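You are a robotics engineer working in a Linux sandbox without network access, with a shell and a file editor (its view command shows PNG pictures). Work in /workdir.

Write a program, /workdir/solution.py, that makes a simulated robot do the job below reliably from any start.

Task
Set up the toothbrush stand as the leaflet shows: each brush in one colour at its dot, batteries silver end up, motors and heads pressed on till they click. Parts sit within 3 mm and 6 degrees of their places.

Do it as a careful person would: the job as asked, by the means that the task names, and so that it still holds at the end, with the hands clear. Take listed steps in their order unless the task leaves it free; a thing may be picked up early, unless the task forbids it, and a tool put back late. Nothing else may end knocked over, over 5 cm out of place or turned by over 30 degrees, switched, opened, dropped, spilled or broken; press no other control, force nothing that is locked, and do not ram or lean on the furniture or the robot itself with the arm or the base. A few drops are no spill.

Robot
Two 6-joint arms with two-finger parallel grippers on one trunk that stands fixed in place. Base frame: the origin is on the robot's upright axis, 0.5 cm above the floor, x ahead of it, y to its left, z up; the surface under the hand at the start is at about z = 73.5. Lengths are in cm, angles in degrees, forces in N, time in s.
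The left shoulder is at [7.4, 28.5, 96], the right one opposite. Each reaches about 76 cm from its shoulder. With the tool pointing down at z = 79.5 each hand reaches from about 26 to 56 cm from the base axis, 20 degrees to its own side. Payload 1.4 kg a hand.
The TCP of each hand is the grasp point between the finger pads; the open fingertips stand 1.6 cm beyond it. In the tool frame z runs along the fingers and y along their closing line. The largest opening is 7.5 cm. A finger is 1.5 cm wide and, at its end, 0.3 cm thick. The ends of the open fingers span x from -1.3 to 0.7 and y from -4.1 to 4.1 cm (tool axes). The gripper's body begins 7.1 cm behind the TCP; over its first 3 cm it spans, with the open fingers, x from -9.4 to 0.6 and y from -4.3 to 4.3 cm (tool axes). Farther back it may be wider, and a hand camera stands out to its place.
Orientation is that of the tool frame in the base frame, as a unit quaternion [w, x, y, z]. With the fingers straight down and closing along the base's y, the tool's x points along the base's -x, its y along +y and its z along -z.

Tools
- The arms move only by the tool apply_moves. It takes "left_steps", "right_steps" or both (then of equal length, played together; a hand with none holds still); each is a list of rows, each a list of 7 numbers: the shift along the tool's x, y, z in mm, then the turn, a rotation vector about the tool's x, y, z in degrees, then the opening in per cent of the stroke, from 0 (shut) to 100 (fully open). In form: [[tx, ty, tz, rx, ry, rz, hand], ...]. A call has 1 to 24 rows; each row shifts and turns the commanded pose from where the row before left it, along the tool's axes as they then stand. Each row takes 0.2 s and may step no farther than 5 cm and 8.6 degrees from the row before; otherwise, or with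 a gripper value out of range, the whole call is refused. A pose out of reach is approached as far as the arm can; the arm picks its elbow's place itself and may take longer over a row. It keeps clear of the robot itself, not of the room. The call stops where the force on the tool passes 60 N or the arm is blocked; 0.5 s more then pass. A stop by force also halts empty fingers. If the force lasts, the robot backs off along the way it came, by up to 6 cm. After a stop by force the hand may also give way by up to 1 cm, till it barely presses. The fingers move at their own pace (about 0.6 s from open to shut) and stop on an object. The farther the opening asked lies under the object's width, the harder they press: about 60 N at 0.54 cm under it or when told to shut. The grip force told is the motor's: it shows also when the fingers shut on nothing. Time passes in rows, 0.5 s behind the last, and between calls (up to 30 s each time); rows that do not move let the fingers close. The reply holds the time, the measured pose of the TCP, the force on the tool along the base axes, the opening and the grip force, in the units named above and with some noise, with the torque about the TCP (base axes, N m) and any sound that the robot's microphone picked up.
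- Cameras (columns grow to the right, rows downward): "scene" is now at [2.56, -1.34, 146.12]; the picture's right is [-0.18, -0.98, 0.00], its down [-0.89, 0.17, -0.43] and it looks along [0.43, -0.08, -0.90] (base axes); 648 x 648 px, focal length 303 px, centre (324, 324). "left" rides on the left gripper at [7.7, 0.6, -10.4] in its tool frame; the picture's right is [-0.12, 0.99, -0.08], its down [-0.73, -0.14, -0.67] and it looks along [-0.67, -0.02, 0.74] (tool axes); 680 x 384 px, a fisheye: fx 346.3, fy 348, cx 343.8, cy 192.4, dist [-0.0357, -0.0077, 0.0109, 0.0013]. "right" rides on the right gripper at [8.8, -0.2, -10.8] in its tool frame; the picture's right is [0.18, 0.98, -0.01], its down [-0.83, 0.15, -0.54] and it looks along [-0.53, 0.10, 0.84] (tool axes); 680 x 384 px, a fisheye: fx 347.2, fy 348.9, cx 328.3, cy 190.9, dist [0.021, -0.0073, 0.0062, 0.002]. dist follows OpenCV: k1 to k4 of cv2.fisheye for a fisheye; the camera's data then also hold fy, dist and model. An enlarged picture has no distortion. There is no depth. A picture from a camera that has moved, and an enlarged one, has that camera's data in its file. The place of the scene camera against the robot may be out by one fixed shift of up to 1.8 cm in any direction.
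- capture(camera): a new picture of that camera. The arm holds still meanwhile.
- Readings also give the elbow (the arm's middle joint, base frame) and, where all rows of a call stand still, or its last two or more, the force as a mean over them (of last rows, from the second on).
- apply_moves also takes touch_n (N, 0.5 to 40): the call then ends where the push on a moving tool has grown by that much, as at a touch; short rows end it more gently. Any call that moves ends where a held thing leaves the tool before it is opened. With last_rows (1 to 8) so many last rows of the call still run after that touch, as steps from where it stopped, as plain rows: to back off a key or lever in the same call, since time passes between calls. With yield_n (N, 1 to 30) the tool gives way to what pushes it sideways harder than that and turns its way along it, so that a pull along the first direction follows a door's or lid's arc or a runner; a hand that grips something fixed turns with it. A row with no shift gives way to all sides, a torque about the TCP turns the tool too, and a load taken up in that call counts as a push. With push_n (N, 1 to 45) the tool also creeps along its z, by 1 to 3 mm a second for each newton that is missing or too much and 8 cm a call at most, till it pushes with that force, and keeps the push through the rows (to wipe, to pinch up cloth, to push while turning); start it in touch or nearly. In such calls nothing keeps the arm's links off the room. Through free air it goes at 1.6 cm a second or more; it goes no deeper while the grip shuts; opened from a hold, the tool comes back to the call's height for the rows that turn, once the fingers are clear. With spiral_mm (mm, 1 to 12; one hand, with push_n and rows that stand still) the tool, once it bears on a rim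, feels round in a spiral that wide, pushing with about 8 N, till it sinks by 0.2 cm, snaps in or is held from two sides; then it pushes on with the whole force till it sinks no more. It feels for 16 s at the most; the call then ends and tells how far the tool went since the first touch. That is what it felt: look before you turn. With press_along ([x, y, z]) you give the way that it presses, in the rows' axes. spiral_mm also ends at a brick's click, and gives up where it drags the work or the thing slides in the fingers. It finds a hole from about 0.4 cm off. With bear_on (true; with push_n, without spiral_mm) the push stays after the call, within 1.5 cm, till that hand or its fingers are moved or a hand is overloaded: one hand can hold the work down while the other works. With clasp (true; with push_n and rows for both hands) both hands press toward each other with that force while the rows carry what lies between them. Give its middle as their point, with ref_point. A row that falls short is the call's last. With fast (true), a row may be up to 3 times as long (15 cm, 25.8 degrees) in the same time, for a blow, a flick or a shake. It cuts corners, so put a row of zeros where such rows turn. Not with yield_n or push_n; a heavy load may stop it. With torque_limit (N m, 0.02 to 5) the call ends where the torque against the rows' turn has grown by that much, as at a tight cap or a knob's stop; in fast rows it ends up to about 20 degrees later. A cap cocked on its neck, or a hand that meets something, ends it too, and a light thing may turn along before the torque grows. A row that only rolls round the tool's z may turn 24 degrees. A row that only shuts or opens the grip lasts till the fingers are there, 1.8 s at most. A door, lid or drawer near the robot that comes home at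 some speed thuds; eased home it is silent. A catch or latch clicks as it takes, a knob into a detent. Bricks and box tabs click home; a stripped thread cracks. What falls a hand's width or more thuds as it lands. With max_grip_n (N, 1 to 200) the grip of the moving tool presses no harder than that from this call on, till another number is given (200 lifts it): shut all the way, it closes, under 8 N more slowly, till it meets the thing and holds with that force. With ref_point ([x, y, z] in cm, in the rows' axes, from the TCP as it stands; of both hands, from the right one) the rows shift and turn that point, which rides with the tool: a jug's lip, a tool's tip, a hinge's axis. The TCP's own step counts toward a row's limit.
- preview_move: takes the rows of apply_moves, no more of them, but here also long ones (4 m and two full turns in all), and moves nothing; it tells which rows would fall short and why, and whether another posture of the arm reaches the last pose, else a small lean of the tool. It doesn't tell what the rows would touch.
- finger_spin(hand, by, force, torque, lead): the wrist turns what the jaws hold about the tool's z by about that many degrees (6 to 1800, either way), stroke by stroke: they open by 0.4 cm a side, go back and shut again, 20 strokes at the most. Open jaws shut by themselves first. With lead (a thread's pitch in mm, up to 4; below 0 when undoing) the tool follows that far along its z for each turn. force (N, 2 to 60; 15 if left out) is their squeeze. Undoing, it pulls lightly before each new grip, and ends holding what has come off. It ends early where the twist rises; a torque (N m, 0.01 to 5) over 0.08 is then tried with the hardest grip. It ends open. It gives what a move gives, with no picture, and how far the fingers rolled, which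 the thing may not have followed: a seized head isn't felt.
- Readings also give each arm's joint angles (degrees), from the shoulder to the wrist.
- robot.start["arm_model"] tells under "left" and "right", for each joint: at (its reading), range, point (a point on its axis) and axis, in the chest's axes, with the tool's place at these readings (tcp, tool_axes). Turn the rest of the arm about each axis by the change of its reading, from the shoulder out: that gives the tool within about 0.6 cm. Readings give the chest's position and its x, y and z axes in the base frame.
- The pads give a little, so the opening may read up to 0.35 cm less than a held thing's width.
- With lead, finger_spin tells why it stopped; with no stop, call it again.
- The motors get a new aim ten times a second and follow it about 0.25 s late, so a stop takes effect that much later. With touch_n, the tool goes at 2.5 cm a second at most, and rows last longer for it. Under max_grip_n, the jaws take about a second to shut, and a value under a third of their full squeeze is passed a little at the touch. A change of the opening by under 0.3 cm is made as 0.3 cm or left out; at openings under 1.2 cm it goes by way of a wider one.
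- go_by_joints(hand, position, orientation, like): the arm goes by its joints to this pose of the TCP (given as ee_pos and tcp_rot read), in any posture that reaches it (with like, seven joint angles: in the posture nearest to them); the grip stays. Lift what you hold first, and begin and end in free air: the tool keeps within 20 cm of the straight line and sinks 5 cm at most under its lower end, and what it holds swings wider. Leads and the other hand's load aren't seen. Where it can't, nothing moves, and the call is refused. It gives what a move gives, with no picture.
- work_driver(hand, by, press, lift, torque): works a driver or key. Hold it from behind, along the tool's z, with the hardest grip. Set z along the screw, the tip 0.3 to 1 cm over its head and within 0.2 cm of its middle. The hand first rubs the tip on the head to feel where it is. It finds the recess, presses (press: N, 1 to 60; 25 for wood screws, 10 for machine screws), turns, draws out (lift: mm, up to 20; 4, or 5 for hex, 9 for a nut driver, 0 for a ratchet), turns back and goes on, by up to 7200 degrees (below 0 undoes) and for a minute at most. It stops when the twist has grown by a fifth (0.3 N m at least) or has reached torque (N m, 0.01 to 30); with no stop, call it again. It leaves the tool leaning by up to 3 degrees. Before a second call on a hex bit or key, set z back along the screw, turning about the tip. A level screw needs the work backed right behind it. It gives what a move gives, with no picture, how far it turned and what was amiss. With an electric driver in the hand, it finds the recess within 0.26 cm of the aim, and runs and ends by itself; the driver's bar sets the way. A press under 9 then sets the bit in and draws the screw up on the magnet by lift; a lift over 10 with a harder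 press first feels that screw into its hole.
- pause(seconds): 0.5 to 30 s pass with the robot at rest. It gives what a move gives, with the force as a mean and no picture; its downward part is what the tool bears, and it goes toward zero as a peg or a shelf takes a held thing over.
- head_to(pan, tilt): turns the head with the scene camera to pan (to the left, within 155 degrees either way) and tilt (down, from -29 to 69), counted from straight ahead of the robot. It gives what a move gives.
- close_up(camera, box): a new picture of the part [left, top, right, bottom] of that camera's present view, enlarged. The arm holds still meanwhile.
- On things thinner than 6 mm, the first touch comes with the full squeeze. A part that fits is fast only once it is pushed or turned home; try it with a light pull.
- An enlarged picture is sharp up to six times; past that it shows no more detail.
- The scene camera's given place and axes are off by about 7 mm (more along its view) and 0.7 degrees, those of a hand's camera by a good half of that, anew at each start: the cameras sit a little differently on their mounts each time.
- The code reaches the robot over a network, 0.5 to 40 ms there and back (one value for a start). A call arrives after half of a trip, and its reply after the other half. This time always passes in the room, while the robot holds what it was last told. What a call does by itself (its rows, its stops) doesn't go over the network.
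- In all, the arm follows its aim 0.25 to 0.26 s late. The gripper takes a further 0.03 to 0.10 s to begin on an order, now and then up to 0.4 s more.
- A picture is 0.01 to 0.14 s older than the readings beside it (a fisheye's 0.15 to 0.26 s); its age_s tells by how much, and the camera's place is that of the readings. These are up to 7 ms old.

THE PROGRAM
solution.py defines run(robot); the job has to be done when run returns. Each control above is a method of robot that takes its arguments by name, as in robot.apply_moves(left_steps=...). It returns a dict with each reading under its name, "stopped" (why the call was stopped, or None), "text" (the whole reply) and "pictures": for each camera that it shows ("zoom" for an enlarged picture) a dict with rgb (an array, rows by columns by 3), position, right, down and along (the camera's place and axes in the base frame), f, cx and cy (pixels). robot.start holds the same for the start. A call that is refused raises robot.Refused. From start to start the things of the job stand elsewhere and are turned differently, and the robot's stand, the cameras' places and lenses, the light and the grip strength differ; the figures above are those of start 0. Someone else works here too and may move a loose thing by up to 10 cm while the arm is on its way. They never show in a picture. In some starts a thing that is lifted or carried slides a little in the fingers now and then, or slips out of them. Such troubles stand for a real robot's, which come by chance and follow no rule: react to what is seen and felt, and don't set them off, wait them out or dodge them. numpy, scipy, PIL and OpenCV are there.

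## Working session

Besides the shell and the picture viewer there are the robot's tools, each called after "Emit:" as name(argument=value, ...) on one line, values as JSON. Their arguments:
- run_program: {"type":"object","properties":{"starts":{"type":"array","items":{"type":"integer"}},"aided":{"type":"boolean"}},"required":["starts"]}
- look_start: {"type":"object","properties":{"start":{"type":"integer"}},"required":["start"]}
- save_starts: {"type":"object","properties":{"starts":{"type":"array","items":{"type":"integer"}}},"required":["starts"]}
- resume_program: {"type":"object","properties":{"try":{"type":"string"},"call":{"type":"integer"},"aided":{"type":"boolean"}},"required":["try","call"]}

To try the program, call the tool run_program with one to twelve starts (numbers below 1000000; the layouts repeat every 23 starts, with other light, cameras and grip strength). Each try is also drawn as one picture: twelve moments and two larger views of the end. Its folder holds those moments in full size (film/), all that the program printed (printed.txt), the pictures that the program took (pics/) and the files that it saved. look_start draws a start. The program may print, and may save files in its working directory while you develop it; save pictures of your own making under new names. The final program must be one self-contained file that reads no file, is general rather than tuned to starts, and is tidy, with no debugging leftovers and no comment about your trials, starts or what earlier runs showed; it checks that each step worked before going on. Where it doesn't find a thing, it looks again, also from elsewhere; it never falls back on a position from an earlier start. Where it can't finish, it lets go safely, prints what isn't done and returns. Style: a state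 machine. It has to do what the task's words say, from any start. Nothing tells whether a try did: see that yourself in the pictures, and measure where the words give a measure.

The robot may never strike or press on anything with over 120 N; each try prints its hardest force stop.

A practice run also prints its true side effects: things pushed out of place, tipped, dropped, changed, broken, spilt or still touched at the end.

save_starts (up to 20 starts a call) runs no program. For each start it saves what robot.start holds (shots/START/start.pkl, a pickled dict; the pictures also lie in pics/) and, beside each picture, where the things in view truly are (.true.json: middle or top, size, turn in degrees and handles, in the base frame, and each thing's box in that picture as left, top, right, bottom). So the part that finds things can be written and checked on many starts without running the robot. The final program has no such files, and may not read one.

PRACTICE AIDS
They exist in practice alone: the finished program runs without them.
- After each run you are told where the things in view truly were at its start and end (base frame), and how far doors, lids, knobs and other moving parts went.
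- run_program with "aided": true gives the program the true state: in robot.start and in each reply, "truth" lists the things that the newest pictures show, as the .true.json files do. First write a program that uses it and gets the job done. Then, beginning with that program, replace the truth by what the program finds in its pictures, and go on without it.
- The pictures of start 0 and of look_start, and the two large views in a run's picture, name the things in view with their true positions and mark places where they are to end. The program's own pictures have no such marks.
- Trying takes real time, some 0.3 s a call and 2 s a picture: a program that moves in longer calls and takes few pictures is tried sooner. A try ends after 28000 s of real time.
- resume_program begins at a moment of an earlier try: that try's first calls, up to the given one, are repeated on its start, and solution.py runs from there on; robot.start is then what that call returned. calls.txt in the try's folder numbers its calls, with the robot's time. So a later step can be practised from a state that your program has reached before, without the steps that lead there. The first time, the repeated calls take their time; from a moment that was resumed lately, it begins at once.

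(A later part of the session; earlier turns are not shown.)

```bash
cd /workdir && cat src/h_plan.py && cat dev/t27.py
```

```text
# ---------------------------------------------------------------- planning

PINCHES = ((-0.4, 0.3, 0), (-0.3, 0.7, 0.15), (-0.1, 1.1, 0.5), (0, 1.35, 2))   # tool x and z of a grip point, its cost
HOVER = 5.0
REGRASP_COST = 3.5
LONGEST_LEVER = 12.0    # with a longer one the wrist is too soft to press, and the part is taken anew


class World:
    """All that is known to be on the table."""

    def __init__(self, stand):
        self.stand, self.stand_lost, self.leaflet, self.holder = stand, False, None, []
        self.parts = [Part(kind, colour) for colour, kinds in KINDS_OF.items() for kind in kinds
                      for _ in range(3 if kind is BATTERY else 1)]
        self.marks = []     # points where the table has been seen to bear something
        self.walls = np.zeros(len(WALL_WAYS))

    def widen(self, centres, radii):
        """Notes that some balls lie clear of the walls."""
        self.walls = np.maximum(self.walls, (centres @ WALL_WAYS.T + np.reshape(radii, (-1, 1))).max(0))

    @property
    def table(self):
        return self.stand.pose[2, 3]

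    def standing(self, but=None):
        """The parts whose places are known, and that no hand holds."""
        return [p for p in self.parts if p.state not in ("missing", "held") and p is not but]

    def column(self, socket):
        """The parts that have been put on one socket, from the bottom up."""
        return sorted((p for p in self.parts if p.socket == socket and p.state in ("placed", "home")),
                      key=lambda p: p.kind.seat)

    def sockets_for(self, part):
        if part.kind is BATTERY:
            return [i for i in range(3) if [p.kind for p in self.column(i)] == [HANDLE]]
        if part.colour not in COLOURS:
            return [3 if part.kind is BEAKER else 4]
        socket = self.stand.colours.index(part.colour)
        below = [p for p in self.column(socket) if p.state == "home"]
        return [socket] if len(below) == (HANDLE, BATTERY, MOTOR, HEAD).index(part.kind) else []

    def home(self, part, socket):
        """The part's pose once it is home."""
        foot = self.stand.point([RINGS[socket][0], ROW_Y, part.kind.seat])
        for below in self.column(socket):
            if below.kind is not BATTERY and below is not part:
                foot = below.point((part.kind.seat - below.kind.seat) * UP)
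        return frame(self.stand.pose[:3, :3], foot)

    def off_home(self, part):
        """How far a part is shifted and turned from home, leaving out any spin that doesn't show."""
        home = self.home(part, part.socket)
        tilt = turn_onto(home[:3, 2], part.axis)
        spin, period = bearing(home[:3, :3].T @ tilt.T @ part.pose[:3, 0]), part.kind.period * DEG
        return np.r_[(part.pose - home)[:3, 3], rotvec(tilt)[:2], period and (spin + period / 2) % period - period / 2]

    def refind_stand(self, view):
        """If a view shows the stand, takes it and all that is on it to be there."""
        (merit, found), stand, before = find_stand(view), self.stand, self.stand.pose
        log('refind', merit, found and found.pose[:3, 3])  #DBG
        if merit > 10:
            foot = view.on_level(view.project(found.pose[:3, 3]), self.table)
            stand.pose, self.stand_lost = frame(found.pose[:3, :3], foot), False
            Fit().loosen(stand, leeway([2, 2, 1e-3], [1e-3, 1e-3, 4])).watch([view], [stand]).solve(WIDE_STAGES)
            for part in self.standing():
                if part.state != "loose":
                    part.pose = stand.pose @ inv(before) @ part.pose

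    def space(self, other=None, but=None):
        stand, space = self.stand, Space(self.table, other, self.walls)
        space.box(stand.pose, stand.scale * np.array([30, 9.5, PLATE_TOP]))
        for x, _, outer, top in RINGS:
            space.cylinder(frame(p=stand.point([x, ROW_Y, 0])), stand.scale * outer, stand.scale * top)
        for part in self.standing(but):
            space.part(part)
        for spot in self.holder:
            space.cylinder(frame(p=[*spot[:2], self.table]), 4, 2.2)
        if self.leaflet is not None:
            space.box(self.leaflet @ frame(about(1, LEAFLET_LEAN)) @ frame(p=[8, 0, 0]), (16, LEAFLET_WIDTH + 3, 37))
        return space

    def spots(self, part):
        """Places on the table with room to set the part down, spread over the middle."""
        grid = np.array(list(itertools.product(range(24, 62, 2), range(-42, 43, 2))), float)
        inside = (np.c_[grid, np.ones(len(grid))] @ ConvexHull(self.marks).equations.T).max(1) < -1
        points = np.c_[grid, np.full(len(grid), self.table + 1)]
        room = self.space(but=part).distances(points, np.full(len(grid), 7.0)) + 7
        for spot in self.holder:
            room = np.minimum(room, np.linalg.norm(grid - spot[:2], axis=1) - 9)
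        chosen = []
        for i in np.argsort(np.abs(grid[:, 1]) / 12 - room):
            if inside[i] and room[i] > 3 + part.kind.radius and all(norm(grid[i] - c) > 7 for c in chosen):
                chosen.append(grid[i])
        return [np.r_[c, self.table] for c in chosen[:20]]


@dataclass
class Grasps:
    """Ways to hold a part. Those of one group are the same hold, since the part looks the same from them."""
    tool: np.ndarray    # the tool's poses in the part's axes
    pinch: np.ndarray   # the grip points in the tool's axes
    width: np.ndarray
    cost: np.ndarray
    group: np.ndarray

    @classmethod
    def every(cls, part, grips):
        kind, rows, groups = part.kind, [], {}
        for (height, width, cost, spins), (x, z, price), angle in itertools.product(grips, PINCHES, range(-135, 136, 5)):
            if width < 1 and (z < 1 or abs(angle) > 45):    # on a shaft the fingertips have to stay above the shoulder
                continue
            if z > 1.2 and (part.upright or kind.radius > 1):   # the very tips are for thin parts that lie flat
                continue
            centre = part.scale * np.array([0, -0.35 if kind is HEAD and 0 in spins else 0, height])
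            spins = np.array(spins or range(0, 360, 10))
            for spin, tool in zip(spins, frame(leaning(spins * DEG, angle * DEG), centre) @ frame(p=[-x, 0, -z])):
                group = groups.setdefault((height, z, angle, spin % kind.period if kind.period else 0), len(groups))
                rows.append((tool, (x, 0, z), part.scale * width, cost + price + abs(angle - 8) / 30, group))
        return cls(*map(np.array, zip(*rows)))

    @classmethod
    def like(cls, part, hold, pinch, width):
        turns = frame(about(2, np.arange(0, 360, part.kind.period or 5) * DEG))
        n = len(turns)
        return cls(turns @ inv(hold), np.tile(pinch, (n, 1)), np.full(n, width), np.zeros(n), np.zeros(n, int))

    def rate(self, arm, space, pose, lift, fine=False):
        """What it costs an arm to hold the part at a pose, and to rise from there, for each grasp."""
        T = pose @ self.tool
        q, room = arm.kin.inverse(T)
        high, room_above = arm.kin.inverse(raised(T, lift))
        room = np.minimum(room, room_above + 2 * DEG)
        ok = np.flatnonzero((room > 3 * DEG) & (np.abs(T[:, 2, 1]) < 0.4) & (np.abs(q[:, 0]) < 125 * DEG) & (T[:, 2, 2] < 0.1))
        costs, stretch = np.full(len(T), np.inf), (36 if fine else 24) * DEG / np.maximum(q[:, 2] - arm.kin.bend, DEG)
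        for width in np.unique(self.width[ok]):
            i = ok[self.width[ok] == width]
            solids, floor = space.clearances(arm, q[i], min(width + 1.0, FULL_OPENING))
            if fine:
                solids = np.minimum(solids, space.clearances(arm, q[i], width - 0.2)[0])
            near = T[i, 0, 3] < 30
            if near.any():
                solids[near] = np.minimum(solids[near], space.clearances(arm, high[i[near]], min(width + 2.0, FULL_OPENING))[0])
            cost = (0.5 / np.maximum(solids, 0.05) + 0.12 / np.maximum(floor, 0.02) + (7 * DEG / room[i]) ** 2
                    + 0.6 * q[i, 4] ** 2 + 0.08 * q[i, 5] ** 2 + stretch[i] ** 3
                    + 2.5 * space.hides(apply(pose, 2.5 * UP), (T[i] @ arm.mount)[:, :3, 3]))
            costs[i] = np.where((solids > 0.1) & (floor > 0.08), cost, np.inf)
        return costs

    def best(self, costs):
        """For each grasp the least cost in its group."""
        least = np.full(self.group.max() + 1, np.inf)
        np.minimum.at(least, self.group, costs)
        return least[self.group]


@dataclass
class Transfer:
    """One arm takes a part and sets it down: at its place on the stand if socket is given, else on the table."""
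    cost: float
    part: Part
    arm: Arm
    grasp: np.ndarray       # the tool in the part's axes, when it takes the part
    pinch: np.ndarray
    width: float
    goal: np.ndarray        # the part's pose when it is set down
    socket: object
    pecks: int = 0          # how often it has met the rim
    unsure: object = None   # the level direction in which its place was seen least well


class Planner:
    """Finds the cheapest next leg for one part. If a hand holds the part, last is the leg that is under way."""

    def __init__(self, world, part, arms, last):
        self.world, self.part = world, part
        self.spaces = {arm: world.space(but=part) for arm in arms}
        for arm, space in self.spaces.items():
            space.arm(arm.other, arm.other.rest)
        self.first = self.every = Grasps.every(part, part.state == "placed" and part.kind.pressing or part.kind.grips)
        if part.state == "held":
            self.first = Grasps.like(part, last.arm.hold, last.pinch, last.width)
            self.takes = {last.arm: self.first.cost}
        else:
            self.takes = {arm: self.rate(self.first, arm, part.pose, HOVER, part.state == "placed") + self.first.cost
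                          for arm in arms}
            if last:
                turned = np.linalg.norm((part.pose @ self.first.tool - last.arm.pose)[:, :3, :3], axis=(1, 2))
                self.takes[last.arm] -= 0.8 * np.exp(-(turned / 0.3) ** 2)

    def rate(self, grasps, arm, pose, lift, fine=False):
        costs = grasps.rate(arm, self.spaces[arm], pose, lift, fine)
        if fine and self.part.kind.tight:
            costs += 12 * np.minimum(wrist_lever(arm, pose @ grasps.tool, pose[:3, 3]) / LONGEST_LEVER, 1) ** 6
        for failed in self.part.failures:
            unlike = np.linalg.norm((pose @ grasps.tool - failed) * [1, 1, 1, 0.06], axis=(1, 2))
            costs += 2 * np.exp(-(unlike / 0.7) ** 2)
        return costs

    def transfer(self, cost, arm, i, goal, socket):
        first, part = self.first, self.part
        return Transfer(cost, part, arm, first.tool[i], first.pinch[i], first.width[i], goal, socket)

    def legs(self, pose, socket, lift, then=0.0):
        """For each arm that can, its best way to set the part down at a pose, if what follows costs that much."""
        first, found = self.first, []
        for arm, take in self.takes.items():
            if np.isfinite(take.min() + then):
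                put = self.rate(first, arm, pose, lift, socket is not None)
                costs = take + first.best(put) + then
                i = costs.argmin()
                j = np.where(first.group == first.group[i], put, np.inf).argmin()
                found.append(self.transfer(costs[i], arm, i, pose @ first.tool[j] @ inv(first.tool[i]), socket))
        return [leg for leg in found if np.isfinite(leg.cost)]

    def rests(self, may_lie):
        """Poses in which the part can be left on the table, the upright ones first."""
        part, spots, period = self.part, self.world.spots(self.part), self.part.kind.period or 1
        poses = [frame(about(2, a * DEG), spot) for spot in spots for a in range(0, period, 45)]
        for spot, course, roll in itertools.product(spots if may_lie else (), range(0, 360, 30), range(0, period, 180)):
            poses.append(lying(part, spot + part.scale * part.kind.radius * UP, course * DEG, roll * DEG))
        return poses

    def amend(self):
        """The best hold on a part that is at its place, to turn it right or press it on."""
        part = self.part
        return cheapest(self.transfer(take.min(), arm, take.argmin(), part.pose, part.socket) for arm, take in self.takes.items())

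    def homeward(self):
        """The leg that takes the part home or, if that is cheaper, to where it can be taken anew."""
        world, part, every = self.world, self.part, self.every
        homes = {s: shifted(world.home(part, s), part.scale * part.kind.drop * UP) for s in world.sockets_for(part)}
        lift = part.kind.entry - part.kind.drop + 2.5
        found = [leg for socket, pose in homes.items() for leg in self.legs(pose, socket, lift)]
        detour = REGRASP_COST / min(part.kind.radius, 1)    # slim parts tip over more easily
        least = min(take.min() for take in self.takes.values())
        if homes and min([leg.cost for leg in found] + [np.inf]) > least + detour + 2:
            onward = {arm: every.cost + every.best(np.min([self.rate(every, arm, pose, lift, True) for pose in homes.values()], 0))
                      for arm in self.spaces}     # what it costs to get the part home from each hold
            for pose in self.rests(not part.upright) if np.isfinite(list(onward.values())).any() else ():
                rates = {arm: self.rate(every, arm, pose, HOVER) for arm in onward}
                then = detour + min((rates[arm] + onward[arm]).min() for arm in onward)
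                onward = {arm: np.minimum(onward[arm], every.cost + every.best(rates[arm]) + then) for arm in onward}
                if least + then < min([leg.cost for leg in found] + [np.inf]):
                    found += self.legs(pose, None, HOVER, then)
        return cheapest(found)

    def aside(self, shun=None):
        """The leg that leaves the part on the table, well away from the point to be shunned; upright if it can."""
        for may_lie in (False, True):
            poses = [pose for pose in self.rests(may_lie) if shun is None or norm(pose[:3, 3] - shun) > 16]
            leg = cheapest([leg for pose in poses for leg in self.legs(pose, None, HOVER)])
            if leg:
                return leg
        return None


def wrist_lever(arm, T, point):
    """The lever about the wrist of an upright force at a point, with the tool at T."""
    return np.linalg.norm((arm.kin.chain(arm.kin.inverse(T)[0])[2] - point)[..., :2], axis=-1)


def cheapest(legs):
    return min((leg for leg in legs if np.isfinite(leg.cost)), key=lambda leg: leg.cost, default=None)
exec(open('/workdir/dev/lib.py').read())
quiet()
class Fake:
    start=pickle.load(open('/workdir/shots/0/start.pkl','rb'))
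def job_of(s):
    job=Job(Fake); t=truth(s)['toothbrush stand']; k=t['size'][0]/30
    w=job.world=World(Stand(list(COLOURS),frame(about(2,t['yaw']*DEG),[*t['centre'][:2],t['foot_top_z'][0]]),k))
    for f in sorted(glob.glob('/workdir/runs/*_start%d/job.pkl'%s))[-1:]: w.leaflet=restore(f).world and restore(f).world.leaflet if 'world' in restore(f).__dict__ else None
    for kind,c,m,yaw,tilt in true_parts(s):
        p=next(p for p in w.parts if p.kind is kind and p.colour==c and p.state=='missing'); p.scale=k; p.state='loose'
        R=about(2,yaw*DEG)@(about(1,90*DEG) if tilt>45 else np.eye(3)); p.pose=frame(R,m-k*kind.length/2*R[:,2]); w.marks.append(m)
        if kind is HEAD: w.holder.append(m)
    marks=np.array(w.marks+list(w.stand.point(corners(30,9.5,0)))); w.marks=marks[:,:2]; w.widen(marks,HAND_ROOM)
    if s==3 or w.leaflet is None: w.leaflet=None
    for arm in job.arms:
        sw,r=arm.balls(np.array([arm.side_posture(*spot) for spot in SWEEP]), FULL_OPENING)
        for c in sw: w.widen(c,r+FAR)
    return job
if __name__=='__main__':
  for s in map(int,sys.argv[1:]):
    job=job_of(s); w=job.world; out=[]; t0=time.time()
    for step in STEPS:
        for _ in range(12):
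            todo=[p for p in w.parts if p.kind in step and p.state in('loose','placed')]
            if not todo: break
            t=next(filter(None,itertools.chain(map(job.plan,todo),map(job.clear_way,todo))),None)
            if not t:
                out.append('NONE:%s%s%s'%(todo[0],todo[0].state,todo[0].middle[:2].round())); p=todo[0]; sk=(w.sockets_for(p) or [0])[0]; p.pose=w.home(p,sk); p.socket=sk; p.state='home'; continue
            p=t.part; g=math.acos(-t.grasp[2,2])/DEG*np.sign(-t.grasp[2,0]+1e-9)
            lever=norm((t.arm.kin.chain(t.arm.kin.inverse(t.goal@t.grasp)[0])[2]-t.goal[:3,3])[:2])
            if t.cost>3 or t.socket is None: out.append('%s%s%.0f/%.0f%s'%(p.kind.name[:2],t.arm.side[0].upper(),g,t.cost,'P%.0f'%lever if p.kind.tight and t.socket is not None else '' if t.socket is not None else '>' if t.goal[2,2]>.9 else '>_'))
            p.pose=t.goal
            if t.socket is not None: p.pose=w.home(p,t.socket); p.socket=t.socket; p.state='placed' if p.kind.tight and lever>12 and p.state=='loose' else 'home'
    print(s,'%.0fs'%(time.time()-t0),*out,flush=True)
```

```bash
cd /workdir && cat src/k_job.py
```

```text
# ----------------------------------------------------------------- the job

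SWEEP = ((38, 9, 97, -58, 15), (40, 8, 101, -30, 22), (40, 8, 96, 60, 20), (28, 18, 101, 0, 5), (30, 30, 98, -10, 3),
         (40, 28, 98, 40, 22), (40, 28, 96, 75, 20), (40, 28, 96, 105, 20), REST)

# Where a part that met the rim is tried next: so far the way that sight is least sure, and so far across.
FEELING = ((0, 0), (0, 0), (0.1, 0), (-0.1, 0), (0.25, 0), (-0.25, 0), (0.05, 0.1), (-0.05, -0.1))
MOST_TROUBLES = 30
MOST_TROUBLES = 12  #DBG
MOST_LEGS = 20          # with one part
HARDEST_PRESS = 54
HAND_ROOM = 12          # no wall is closer than this to a part as it is laid out


def outlooks(arm, point, reaches, leans, asides=(0,), tilt=28):
    """True postures from which the hand's camera has the point in the open part of its view."""
    course, lean, reach, aside = (g.ravel() for g in np.meshgrid(np.arange(-180, 180, 15), leans, reaches, asides))
    R = leaning(course * DEG, lean * DEG)
    ray = (about(1, -tilt * DEG) @ about(0, aside * DEG))[..., 2]
    T = frame(R, point - (R @ (arm.mount[:3, 3] + reach[:, None] * ray)[..., None])[..., 0])
    q, room = arm.kin.inverse(T)
    return q[(room > 4 * DEG) & (np.abs(q[:, 0]) < 100 * DEG)]


class State(Enum):
    SURVEY = auto()
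    CALIBRATE = auto()
    FIND = auto()
    CHOOSE = auto()
    SEARCH = auto()
    APPROACH = auto()
    GRASP = auto()
    CARRY = auto()
    SET_DOWN = auto()
    ALIGN = auto()
    INSERT = auto()
    TURN = auto()
    PRESS = auto()
    RELEASE = auto()
    CHECK = auto()
    RECOVER = auto()
    INSPECT = auto()
    FINISH = auto()
    DONE = auto()


class Job:
    """The state machine: each state is a method that returns the next state."""

    def __init__(self, robot):
        self.robot, self.state = robot, State.SURVEY
        self.arms = [Arm(robot, side) for side in ("left", "right")]
        self.arms[0].other, self.arms[1].other = self.arms[::-1]
        self.views, self.world, self.leg = [], None, None
        self.troubles = self.inspections = 0
        self.busy = False       # whether a leg is under way
        self.lookers = []       # the working hand, and the other one while it watches

    def run(self):
        while self.state is not State.DONE:
            trace(self)  #DBG
            try:
                self.state = getattr(self, self.state.name.lower())()
            except (Trouble, self.robot.Refused) as trouble:
                print(f"{self.state.name.lower()}: {trouble}")
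                log('TROUBLE', trouble)  #DBG
                self.troubles += 1
                self.state = State.RECOVER if self.troubles < MOST_TROUBLES + 4 else State.FINISH

    # What the states share.

    def travel(self, arm, goals, space=None):
        """Takes an arm to the first of some postures that it finds a free way to. Tells whether there was one."""
        for goal in goals[:6]:
            if np.abs(goal - arm.posture).max() < 1.5 * DEG:
                return True
            path = (space or self.world.space(arm.other)).route(arm, goal)
            if path is not None:
                arm.follow(path, 0.8 if arm.held else 1.0, 3)
                if arm.adrift or goal is arm.rest:
                    arm.anchor()
                return True
        return False

    def park(self, arm, space=None):
        if not self.travel(arm, [arm.rest], space):
            self.travel(arm.other, [arm.other.rest], space)
            self.travel(arm, [arm.rest], space)

    def hover(self, arm, T, height):
        """Takes an arm to about that height over a pose."""
        goals = [self.above(arm, T, h) for h in (height, height + 3, height - 1.5)]
        if not self.travel(arm, goals):
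            self.park(arm.other)
            if not self.travel(arm, goals):
                raise Trouble("there is no free way for the arm")

    def above(self, arm, T, height):
        """The posture as nearly that far above a pose as the arm can rise."""
        q, room = arm.kin.inverse(raised(T, np.linspace(height, 0, 12)))
        return q[np.argmax(room > min(2.5 * DEG, room.max() - 1e-6))]

    def lower_load(self, arm):
        """Takes a held part straight down, as far as there is room."""
        if arm.held:
            q = arm.kin.inverse(raised(arm.pose, -np.arange(0, 40, 0.3)))[0]
            room = self.world.space(arm.other).clearance(arm, q, arm.opening, apply(arm.hold, arm.held.skin()))
            arm.follow(q[:1 + np.argmax(room < 0)], 0.3)

    def let_go(self, arm):
        if arm.held:
            arm.held.state, arm.held = "loose", None
            arm.grip(arm.opening + 1.5)

    def bodies(self, but=None):
        return [self.world.stand, *self.world.standing(but)]

    def sight(self, arm, point, size, reach, but=None):
        """Lets a hand look at a point and take its bearings from the stand, and from the parts on it but one.
        Returns the view if that showed it."""
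        world, view, socket = self.world, arm.look(point, size), but.socket if but else self.leg.socket
        if socket is None:
            view.error = view.error if arm is self.leg.arm else 0.3
            return view
        mounted = [p for p in world.standing(but) if p.state != "loose"]
        others = [p for p in world.parts if p.state != "missing"]
        if not track_stand(view, world.stand, mounted, [p for p in others if p not in mounted], reach):
            view.error = 0.3
        bases = [p for p in world.column(socket) if p is not but and p.kind is not BATTERY]
        if bases and reach < 1:
            track_base(view, bases[-1], [world.stand, *others])
        show([view], [world.stand, *mounted], others)  #DBG
        arm.relocate(view.tool)
        return view if view.error < 0.3 or reach < 1 else None

    def post_watch(self, arm, probes, screens, postures=()):
        """Sends a hand to where it sees some points from another side than the other hand, which goes through postures."""
        space, point = self.world.space(arm.other), probes.mean(0)
        for posture in postures:
            space.arm(arm.other, posture)
        T = arm.other.kin.forward(postures[0]) if postures else arm.other.pose
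        q = outlooks(arm, point, (24, 32, 42, 54, 68), range(-10, 71, 16), (-25, 0, 25))
        q = q[space.clearance(arm, q, arm.gap) > 2.5]
        lines = (arm.kin.forward(q) @ arm.mount)[:, :3, 3] - point
        away, screens = np.linalg.norm(lines, axis=1), [arm.other.body(T), *screens]
        seen = np.mean([cast(screens, probe, unit(point + lines - probe))[0] > away for probe in probes], axis=0)
        across = np.abs(np.cross(unit(lines), unit((point - (T @ arm.other.mount)[:3, 3]) * [1, 1, 0]))[:, 2])
        merit = seen ** 2 * (across + 0.2) / (1 + away / 80) - 0.03 * np.abs(q - arm.posture).sum(1)
        merit += 0.3 * bool(self.leg.pecks) * np.minimum(np.abs(q - arm.posture).sum(1), 1)
        if self.travel(arm, q[np.argsort(-merit)], space) and self.sight(arm, point - 3 * UP, 30, 1.5):
            self.lookers.append(arm)
        if len(q): i = merit.argmax(); log('watch', len(self.lookers), seen[i], across[i], away[i])  #DBG

    def widest_gap(self, arm, T, leg):
        """The opening that leaves the fingers the most room, on their way down to a pose, from all things."""
        space = self.world.space(arm.other, but=leg.part)
        q = np.array([self.above(arm, T, h) for h in (0, 1.5, 3, HOVER)])
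        gaps = np.minimum(leg.width + np.arange(0.8, 3.3, 0.4), FULL_OPENING)
        rooms = []
        for gap in gaps:
            solids, floor = space.clearances(arm, q, gap)
            rooms.append(min((gap - leg.width) / 2, solids.min() + 0.05 * gap, 3 * floor.min() + 0.4) + 0.01 * gap)
        return gaps[np.argmax(rooms)]

    def home_pose(self):
        return frame(self.leg.goal[:3, :3], self.world.home(self.leg.part, self.leg.socket)[:3, 3])

    def mouth(self):
        return self.home_pose()[:3, 3] + self.leg.part.scale * self.leg.part.kind.entry * UP

    def can_press(self, T):
        return self.leg.part.kind.tight and wrist_lever(self.leg.arm, T, self.leg.goal[:3, 3]) < LONGEST_LEVER

    def watch_held(self):
        """Sees how the part sits in the fingers, together with its place if that is on the stand."""
        leg = self.leg
        arm, part = leg.arm, leg.part
        views = [self.sight(a, part.point(0.25 * part.kind.length * UP), max(part.kind.length + 4, 11), 0.3) for a in self.lookers]
        if arm.opening < 0.3 or not track_held(views, leg.pinch, self.bodies(part)):
            raise Trouble(f"the {part} isn't in the fingers as it should be")
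        spread = np.linalg.inv(sum(trust(view, part.pose[:3, 3]) for view in views))
        leg.unsure = np.r_[np.linalg.eigh(spread[:2, :2])[1][:, 1], 0]

    def try_anew(self, state):
        self.leg.pecks += 1
        if self.leg.pecks == len(FEELING):
            raise Trouble(f"the {self.leg.part} doesn't go in")
        return state

    def judge(self, part, spin):
        """Sets the state of a part that was put at its place by what the hands see; it may be turned by spin."""
        world, kind, home = self.world, part.kind, self.world.home(part, part.socket)
        views = [self.sight(arm, apply(home, 0.4 * kind.length * UP), kind.length + 9, 0.6, part) for arm in self.lookers]
        share = track_placed(views, part, home, self.bodies(part))
        off = world.off_home(part)
        askew = norm(off[3:5]) > 7 * DEG or off[2] > kind.tight + 0.6
        if (part.clicked or part.state == "home") and (share < 0.6 or askew and part.clicked):
            part.state, part.pose = "home", home
        elif share < 0.4:
            raise part.lost()
        elif askew:
            part.state, part.socket = "loose", None
        elif abs(off[5]) > spin or kind.tight and not part.clicked and (part.presses < 2 or off[2] > 0.15):
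            part.state = "placed"
        else:
            part.state, part.pose = "home", home

    def plan(self, part):
        """The next leg for a part, or None."""
        if part.state == "missing" or part.legs >= MOST_LEGS or self.troubles >= MOST_TROUBLES:
            return None
        planner = Planner(self.world, part, self.arms, self.leg)
        return planner.amend() if part.state == "placed" else planner.homeward()

    def clear_way(self, part):
        """A leg that takes away a neighbour which keeps the hands from a part, or None."""
        loose = [p for p in self.world.standing(part) if p.state == "loose"] if part.state == "loose" else []
        for neighbour in sorted(loose, key=lambda p: norm(p.middle - part.middle))[:3]:
            neighbour.state = "missing"
            helps = self.plan(part)
            neighbour.state = "loose"
            leg = helps and Planner(self.world, neighbour, self.arms, self.leg).aside(part.middle)
            if leg:
                return leg
        return None

    def count_parts(self, views):
        world = self.world
        wanted = [p for p in world.parts if p.state == "missing"]
        census(views, wanted, world.standing(), world.stand, world.leaflet, [arm.kin.base for arm in self.arms])
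        world.holder += [p.middle for p in wanted if p.kind is HEAD and p.state == "loose" and p.upright]

    # The states.

    def survey(self):
        """Each hand in turn photographs its half of the table from a safe height."""
        self.views = []
        for arm in self.arms:
            arm.follow([arm.rest])
            arm.anchor()
        for arm in self.arms:
            for spot in SWEEP:
                arm.follow([arm.side_posture(*spot)], still=3)
                self.views.append(arm.look())
            fix_mount(arm, self.views[-len(SWEEP):])
        return State.CALIBRATE

    def calibrate(self):
        """Finds the stand, and learns from views of it how far each arm is from where it reads."""
        stand = max((find_stand(v) for v in self.views), key=lambda found: found[0])[1]
        if stand is None:
            raise Trouble("the stand isn't to be seen")
        calibration = Calibration(self.arms, stand)
        for reach in (45, 20):
            calibration.sightings.clear()
            for view in self.views:
                view.remodel()
                calibration.add(view, reach)
            calibration.solve()
        for arm in self.arms:
            space = Space(TABLE + 15, arm.other)
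            space.box(frame(p=[63, 0, TABLE]), (22, 200, 30))
            for y in (-60, 60):
                space.box(frame(p=[30, y, TABLE]), (100, 20, 80))
            q = outlooks(arm, stand.point(3 * UP), (26, 32, 38, 46, 56), range(-20, 56, 12), (-25, 0, 25))
            q = q[space.clearance(arm, q, FULL_OPENING) > 2.5]
            for _ in range(3):
                used = [s[1] for s in calibration.sightings if s[0] is arm] + [arm.joints]
                novelty = np.linalg.norm((q[:, None] - used) * [2, 1.5, 1, 1, 1, 0.6], axis=2).min(1)
                if self.travel(arm, q[np.argsort(-novelty)], space):
                    calibration.add(arm.look(stand.point(3 * UP), 36), 30)
            self.park(arm, space)
        calibration.solve()
        self.world = World(stand)
        return State.FIND

    def find(self):
        """Finds the leaflet and the parts in the pictures of the survey."""
        world = self.world
        for view in self.views:
            view.remodel()
        world.leaflet = find_leaflet(self.views, world.stand)
        self.count_parts(self.views)
        marks = np.array([*(p.middle for p in world.standing()), *world.stand.point(corners(30, 9.5, 0))])
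        world.marks = marks[:, :2]
        world.widen(marks, HAND_ROOM)
        for arm in self.arms:
            sweep, radii = arm.balls(np.array([arm.side_posture(*spot) for spot in SWEEP]), FULL_OPENING)
            for centres in sweep:
                world.widen(centres, radii + FAR)
        checkpoint(self, True)  #DBG
        self.views = []
        return State.CHOOSE

    def choose(self):
        """Plans the next leg, in the leaflet's order."""
        self.busy, parts = False, self.world.parts
        held = next((p for p in parts if p.state == "held"), None)
        todo = next(filter(None, ([p for p in parts if p.kind in step and p.state != "home"] for step in STEPS)), [])
        todo.sort(key=lambda p: (len(p.failures) // 2, not (self.leg and p is self.leg.part)))
        if self.world.stand_lost:
            return State.SEARCH
        if held:
            leg = self.leg.pecks < len(FEELING) and self.plan(held) or Planner(self.world, held, self.arms, self.leg).aside()
        elif not todo:
            return State.INSPECT
        elif any(p.state == "missing" and not p.sought for p in parts):
            return State.SEARCH
        else:
            leg = next(filter(None, itertools.chain(map(self.plan, todo), map(self.clear_way, todo))), None)
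        if not leg:
            return State.SEARCH if any(p.state == "missing" and p.sought < 3 for p in todo) else State.FINISH
        self.leg, self.busy = leg, True
        leg.part.legs += 1
        log('leg', leg.part, leg.arm.side, 'cost', leg.cost, 'g', math.atan2(-leg.grasp[2, 0], -leg.grasp[2, 2]) / DEG, leg.pinch[2], leg.socket, leg.goal[:3, 3])  #DBG
        return State.CARRY if held else State.APPROACH

    def search(self):
        """Looks for the missing things: where they were last seen, and then all over the table."""
        world, views, chance = self.world, [], np.random.default_rng(self.troubles)
        missing = [p for p in world.parts if p.state == "missing"]
        last = [world.stand.pose[:2, 3]] * 2 * world.stand_lost + [p.middle[:2] for p in missing if p.pose is not None]
        grid = [np.array(spot) + chance.uniform(-5, 5, 2) for spot in itertools.product((20, 42, 64), range(-50, 51, 25))]
        grid.sort(key=lambda spot: min(norm(spot - p) for p in last or [world.stand.pose[:2, 3]]))
        for part in missing:
            part.sought += 1
        for spot in 2 * last + grid:
            arm, point = self.arms[int(spot[1] < 0)], np.r_[spot, world.table]
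            arm = arm.other if arm.held else arm
            self.park(arm.other)
            space = world.space(arm.other)
            q = outlooks(arm, point, (30, 36, 44, 54), range(-20, 45, 12), (-20, 0, 20), 32)
            solids, floor = space.clearances(arm, q, FULL_OPENING)
            lines = (arm.kin.forward(q) @ arm.mount)[:, :3, 3] - point
            novelty = np.linalg.norm(lines[:, None] + point - [point, *(v.eye for v in views)], axis=2).min(1)
            merit = (np.minimum(novelty, 18) + 15 * unit(lines)[:, 2] - 0.3 * np.linalg.norm(lines, axis=1)
                     + chance.uniform(0, 2 * max([p.sought for p in missing] + [1]), len(q)))
            order = [i for i in np.argsort(-merit) if solids[i] > 2.5 and floor[i] > TALLEST + 1]
            if self.travel(arm, q[order], space):
                arm.grip(FULL_OPENING)
                arm.local = np.eye(4)
                views.append(arm.look())
                if world.stand_lost:
                    world.refind_stand(views[-1])
                if len(views) > 1:
                    self.count_parts(views)
            if not world.stand_lost and all(p.state != "missing" for p in missing):
                break
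        world.stand_lost = False
        return State.CHOOSE

    def approach(self):
        """Takes the hand over the part, and sees that it is still there."""
        leg = self.leg
        arm, part, before = leg.arm, leg.part, leg.part.pose
        self.park(arm.other)
        self.lookers = [arm]
        if part.state == "loose":
            arm.local = np.eye(4)
        arm.gap = self.widest_gap(arm, part.pose @ leg.grasp, leg)
        self.hover(arm, part.pose @ leg.grasp, HOVER + 2)
        if part.state == "placed":
            self.sight(arm, part.pose[:3, 3], 24, 1.0)
        elif not track_loose(arm.look(part.middle, part.kind.length + 6), part, self.bodies(part)):
            raise part.lost()
        moved = difference(part.pose, before)
        return State.CHOOSE if norm(moved[:3]) > 1.2 or norm(moved[3:]) > 12 * DEG else State.GRASP

    def grasp(self):
        """Lowers the open fingers around the part, centres them by sight and shuts them."""
        leg = self.leg
        arm, part = leg.arm, leg.part
        grip = apply(leg.grasp, leg.pinch)
        T = part.pose @ leg.grasp
        arm.gap = self.widest_gap(arm, T, leg)
        arm.follow([self.above(arm, T, h) for h in (HOVER, 3.5, 2, 0.7)], 0.35, 3)
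        for attempt in range(4):
            arm.poise(leg.pinch, apply(part.pose, grip), 0.12)
            arm.dip(leg.pinch, apply(part.pose, grip), 0.25)
            if part.state == "placed":
                self.sight(arm, part.middle, part.kind.length + 4, 0.4)
            elif not track_loose(arm.look(part.middle, part.kind.length + 4), part, self.bodies(part), 0.9):
                raise part.lost()
            miss = apply(inv(arm.pose) @ part.pose, grip) - leg.pinch
            log('grasp miss', miss, 'gap', arm.gap)  #DBG
            if np.abs(miss).max() < 0.28 + 0.05 * attempt:
                break
        else:
            raise Trouble(f"the fingers don't get around the {part}")
        arm.grip(leg.width + 0.6)
        arm.grip(0, part.kind.squeeze)
        log('closed', arm.opening, leg.width, arm.reply[arm.side + '_grip_force'])  #DBG
        if not max(leg.width - 0.7, 0.15) < arm.opening < leg.width + 0.7:
            raise Trouble(f"the fingers didn't get the {part}")
        planned, seen = inv(leg.grasp), inv(arm.pose) @ part.pose
        R = turn_onto(planned[:3, 2], seen[:3, 2] * [1, 0, 1]) @ planned[:3, :3]
        arm.held, arm.hold, arm.heard = part, frame(R, apply(seen, grip) * [1, 0, 1] - R @ grip), ""
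        if part.state == "placed":
            return State.TURN
        part.state = "held"
        arm.follow([self.above(arm, arm.pose, h) for h in (1.5, 3)], 0.5, 0)
        return State.CARRY

    def carry(self):
        """Takes the part over its place, and sees how it sits in the fingers."""
        leg = self.leg
        arm, part, before = leg.arm, leg.part, leg.arm.hold
        self.lookers = [arm]
        self.hover(arm, leg.goal @ inv(arm.hold), 3.0 if leg.socket is None else part.kind.entry - part.kind.drop + 3.0)
        if leg.socket is None:
            arm.local = arm.other.local = np.eye(4)
        elif not self.sight(arm, leg.goal[:3, 3], 30, 1.2):
            self.world.stand_lost = True
            raise Trouble("the stand isn't where it was")
        postures = [self.above(arm, leg.goal @ inv(arm.hold), height) for height in (0, HOVER + 3)]
        if leg.socket is not None and self.can_press(leg.goal @ inv(arm.hold)):
            postures += [postures[0] + force * arm.give(postures[0], leg.goal[:3, 3]) for force in (30, 60)]
        point = leg.goal[:3, 3] + 3 * UP if leg.socket is None else self.mouth()
        self.post_watch(arm.other, point + corners(1.2, 1.2, 1.6) + 0.1 * UP,
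                        [b for b in self.bodies() if b not in self.world.column(leg.socket)], postures)
        self.watch_held()
        if norm(difference(arm.hold, before)[3:]) > 8 * DEG:
            return State.CHOOSE
        return State.SET_DOWN if leg.socket is None else State.ALIGN

    def set_down(self):
        arm = self.leg.arm
        arm.line(shifted(self.leg.goal, 1.5 * UP) @ inv(arm.hold), 0.5, 0)
        arm.line(shifted(self.leg.goal, -0.8 * UP) @ inv(arm.hold), 0.15)
        log('set down', difference(arm.held.pose, self.leg.goal) / np.repeat([1, DEG], 3))  #DBG
        return State.RELEASE

    def align(self):
        """Poises the part's foot just over the mouth of its place, by sight."""
        leg = self.leg
        arm, mouth = leg.arm, self.mouth()
        q = arm.kin.inverse(frame(leg.goal[:3, :3], mouth) @ inv(arm.hold))[0]
        q[1] += 0.8 / arm.kin.jacobian(q, mouth)[2, 1]
        arm.line(arm.kin.forward(q), 0.25, 3)
        away = leg.unsure * np.sign(leg.unsure @ [1, 0.1, 0])
        feel = np.dot(FEELING[leg.pecks], [away, np.cross(UP, away)])
        for attempt in range(5):
            arm.poise(arm.hold[:3, 3], self.mouth() + feel, 0.04)
            self.watch_held()
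            miss = arm.landing(arm.hold[:3, 3], self.mouth() + feel)[1]
            log('poised', miss, leg.part.pose[2, 3] - mouth[2], 'tilt', leg.part.axis[:2] / DEG)  #DBG
            if norm(miss) < 0.055 + 0.015 * attempt:
                break
        return State.INSERT if norm(miss) < 0.3 else self.try_anew(State.CARRY)

    def insert(self):
        """Lowers the part into its place, or lifts it again if it meets the rim."""
        leg = self.leg
        arm, part, kind = leg.arm, leg.part, leg.part.kind
        for _ in range(3):
            free = arm.dip(arm.hold[:3, 3], self.mouth() - 0.7 * UP, 0.25)
            self.watch_held()
            off = part.pose[:3, 3] - self.mouth()
            log('seen at', off, free)  #DBG
            if off[2] < -0.22 or not free:
                break
        if off[2] > -0.22 or norm(off[:2]) > 0.5:
            arm.dip(arm.hold[:3, 3], self.mouth() + 0.7 * UP, 0.3)
            return self.try_anew(State.CARRY if leg.pecks % 3 == 1 or norm(off[:2]) > 0.5 else State.ALIGN)
        end = shifted(self.home_pose(), (part.scale * kind.drop or kind.tight - 0.45) * UP)
        if part.pose[2, 3] > end[2, 3] + (0.2 if free else 0.7):
            arm.line(end @ inv(arm.hold), 0.15)
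        log('sunk', part.pose[:3, 3] - self.home_pose()[:3, 3], 'tilt', part.axis[:2] / DEG, arm.force)  #DBG
        return State.PRESS if self.can_press(arm.pose) else State.RELEASE

    def turn(self):
        """Turns a part that is at its place until it faces as the leaflet shows."""
        arm, part = self.leg.arm, self.leg.part
        for _ in range(3 if part.kind.period else 0):
            self.watch_held()
            spin = self.world.off_home(part)[5]
            log('spin', spin / DEG)  #DBG
            if abs(spin) < 2 * DEG:
                break
            arm.line(nudged(part.pose, np.r_[0, 0, 0, -spin * UP]) @ inv(arm.hold), 0.3, 3)
        return State.PRESS if part.kind.tight and not part.clicked else State.RELEASE

    def press(self):
        """Presses the part straight down, harder and harder, till it clicks."""
        arm, part = self.leg.arm, self.leg.part
        part.state, part.socket, per_newton = "placed", self.leg.socket, arm.give(arm.posture, part.pose[:3, 3])
        rest, start = arm.joints + arm.lead(per_newton) * [0, 1, 1, 0, 0, 0], part.pose
        for force in range(4, HARDEST_PRESS + 12, 4):
            arm.play([rest + f * per_newton for f in (force - 2, force)], 1)
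            gone = part.pose[:3, 3] - start[:3, 3]
            log('press', force, difference(part.pose, start) / np.repeat([1, DEG], 3), arm.force, arm.opening)  #DBG
            if arm.heard_click or arm.force[2] > HARDEST_PRESS - 2 or norm(gone) > part.kind.tight + 1.5 + 0.03 * force:
                break
        part.presses += 1
        return State.RELEASE

    def release(self):
        """Eases the arm, opens the fingers and lifts them clear."""
        leg = self.leg
        arm, part, strain = leg.arm, leg.part, leg.arm.strain
        part.clicked, arm.held = part.clicked or arm.heard_click, None
        part.state, part.socket = "loose" if leg.socket is None else "placed", leg.socket
        for share in (0.25, 0) if np.abs(strain).max() > 4 * DEG else (0,):
            arm.play([arm.joints + s * arm.strain for s in np.linspace(1, share, 5)[1:]], 1)
        arm.grip(self.widest_gap(arm, arm.pose, leg))
        arm.follow([self.above(arm, arm.pose, h) for h in np.linspace(1, HOVER + 1, 5)], 0.4, 3)
        return State.CHECK

    def check(self):
        """Sees where the part has come to rest."""
        leg = self.leg
        arm, part = leg.arm, leg.part
        if leg.socket is None:
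            part.pose = shifted(leg.goal, (part.pose - leg.goal)[:3, 3] * [1, 1, 0])
            if not track_loose(arm.look(part.middle, part.kind.length + 6), part, self.bodies(part)):
                raise part.lost()
            return State.CHOOSE
        self.judge(part, 3.5 * DEG)
        if part.state == "loose" or part.state == "placed" and (part.presses or not part.kind.tight):
            raise Trouble(f"the {part} isn't home yet")
        return State.CHOOSE

    def recover(self):
        """Frees the hands after a trouble, and notes what was being tried."""
        if self.world is None:
            return State.SURVEY if self.troubles < 3 else State.FINISH
        if self.busy:
            arm, part = self.leg.arm, self.leg.part
            part.failures.append(arm.pose)
            arm.play([], 5)
            if arm.held and arm.opening < 0.15 + 0.3 * self.leg.width:
                part.lost()
            if part.state == "placed" and arm.held:
                return State.RELEASE
            if part.state != "held" and (arm.held or not arm.gap):
                arm.held = None
                arm.grip(arm.opening + 1.5)
        for arm in self.arms:
            if arm.adrift or self.busy and arm is self.leg.arm:
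                arm.follow([self.above(arm, arm.pose, h) for h in (1.5, 3, HOVER)], 0.4)
                arm.anchor()
        return State.CHOOSE

    def inspect(self):
        """Looks once more at the parts on top, since work on one may have upset its neighbour."""
        parts = [p for p in self.world.parts if p.kind in (HEAD, TUBE, BEAKER)]
        self.inspections, self.lookers = self.inspections + 1, []
        self.park(self.leg.arm)
        for arm in (self.leg.arm.other, self.leg.arm):
            self.post_watch(arm, np.array([p.point((p.kind.length + 0.3) * UP) for p in parts]), self.bodies())
        for part in parts if self.lookers else ():
            self.judge(part, 4.5 * DEG)
        return State.FINISH if self.inspections > 2 or all(p.state == "home" for p in parts) else State.CHOOSE

    def finish(self):
        """Lets go of anything that is still held, takes the hands away and reports."""
        for step, arm in itertools.product((self.lower_load, self.let_go, self.park), self.arms if self.world else ()):
            with contextlib.suppress(Trouble, self.robot.Refused):
                step(arm)
        left = [str(p) for p in self.world.parts if p.state != "home"] if self.world else ["everything"]
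        print("Not done: " + ", ".join(left) if left else "The stand is set up.")
        return State.DONE


def run(robot):
    return debug_run(robot)  #DBG
    Job(robot).run()
```

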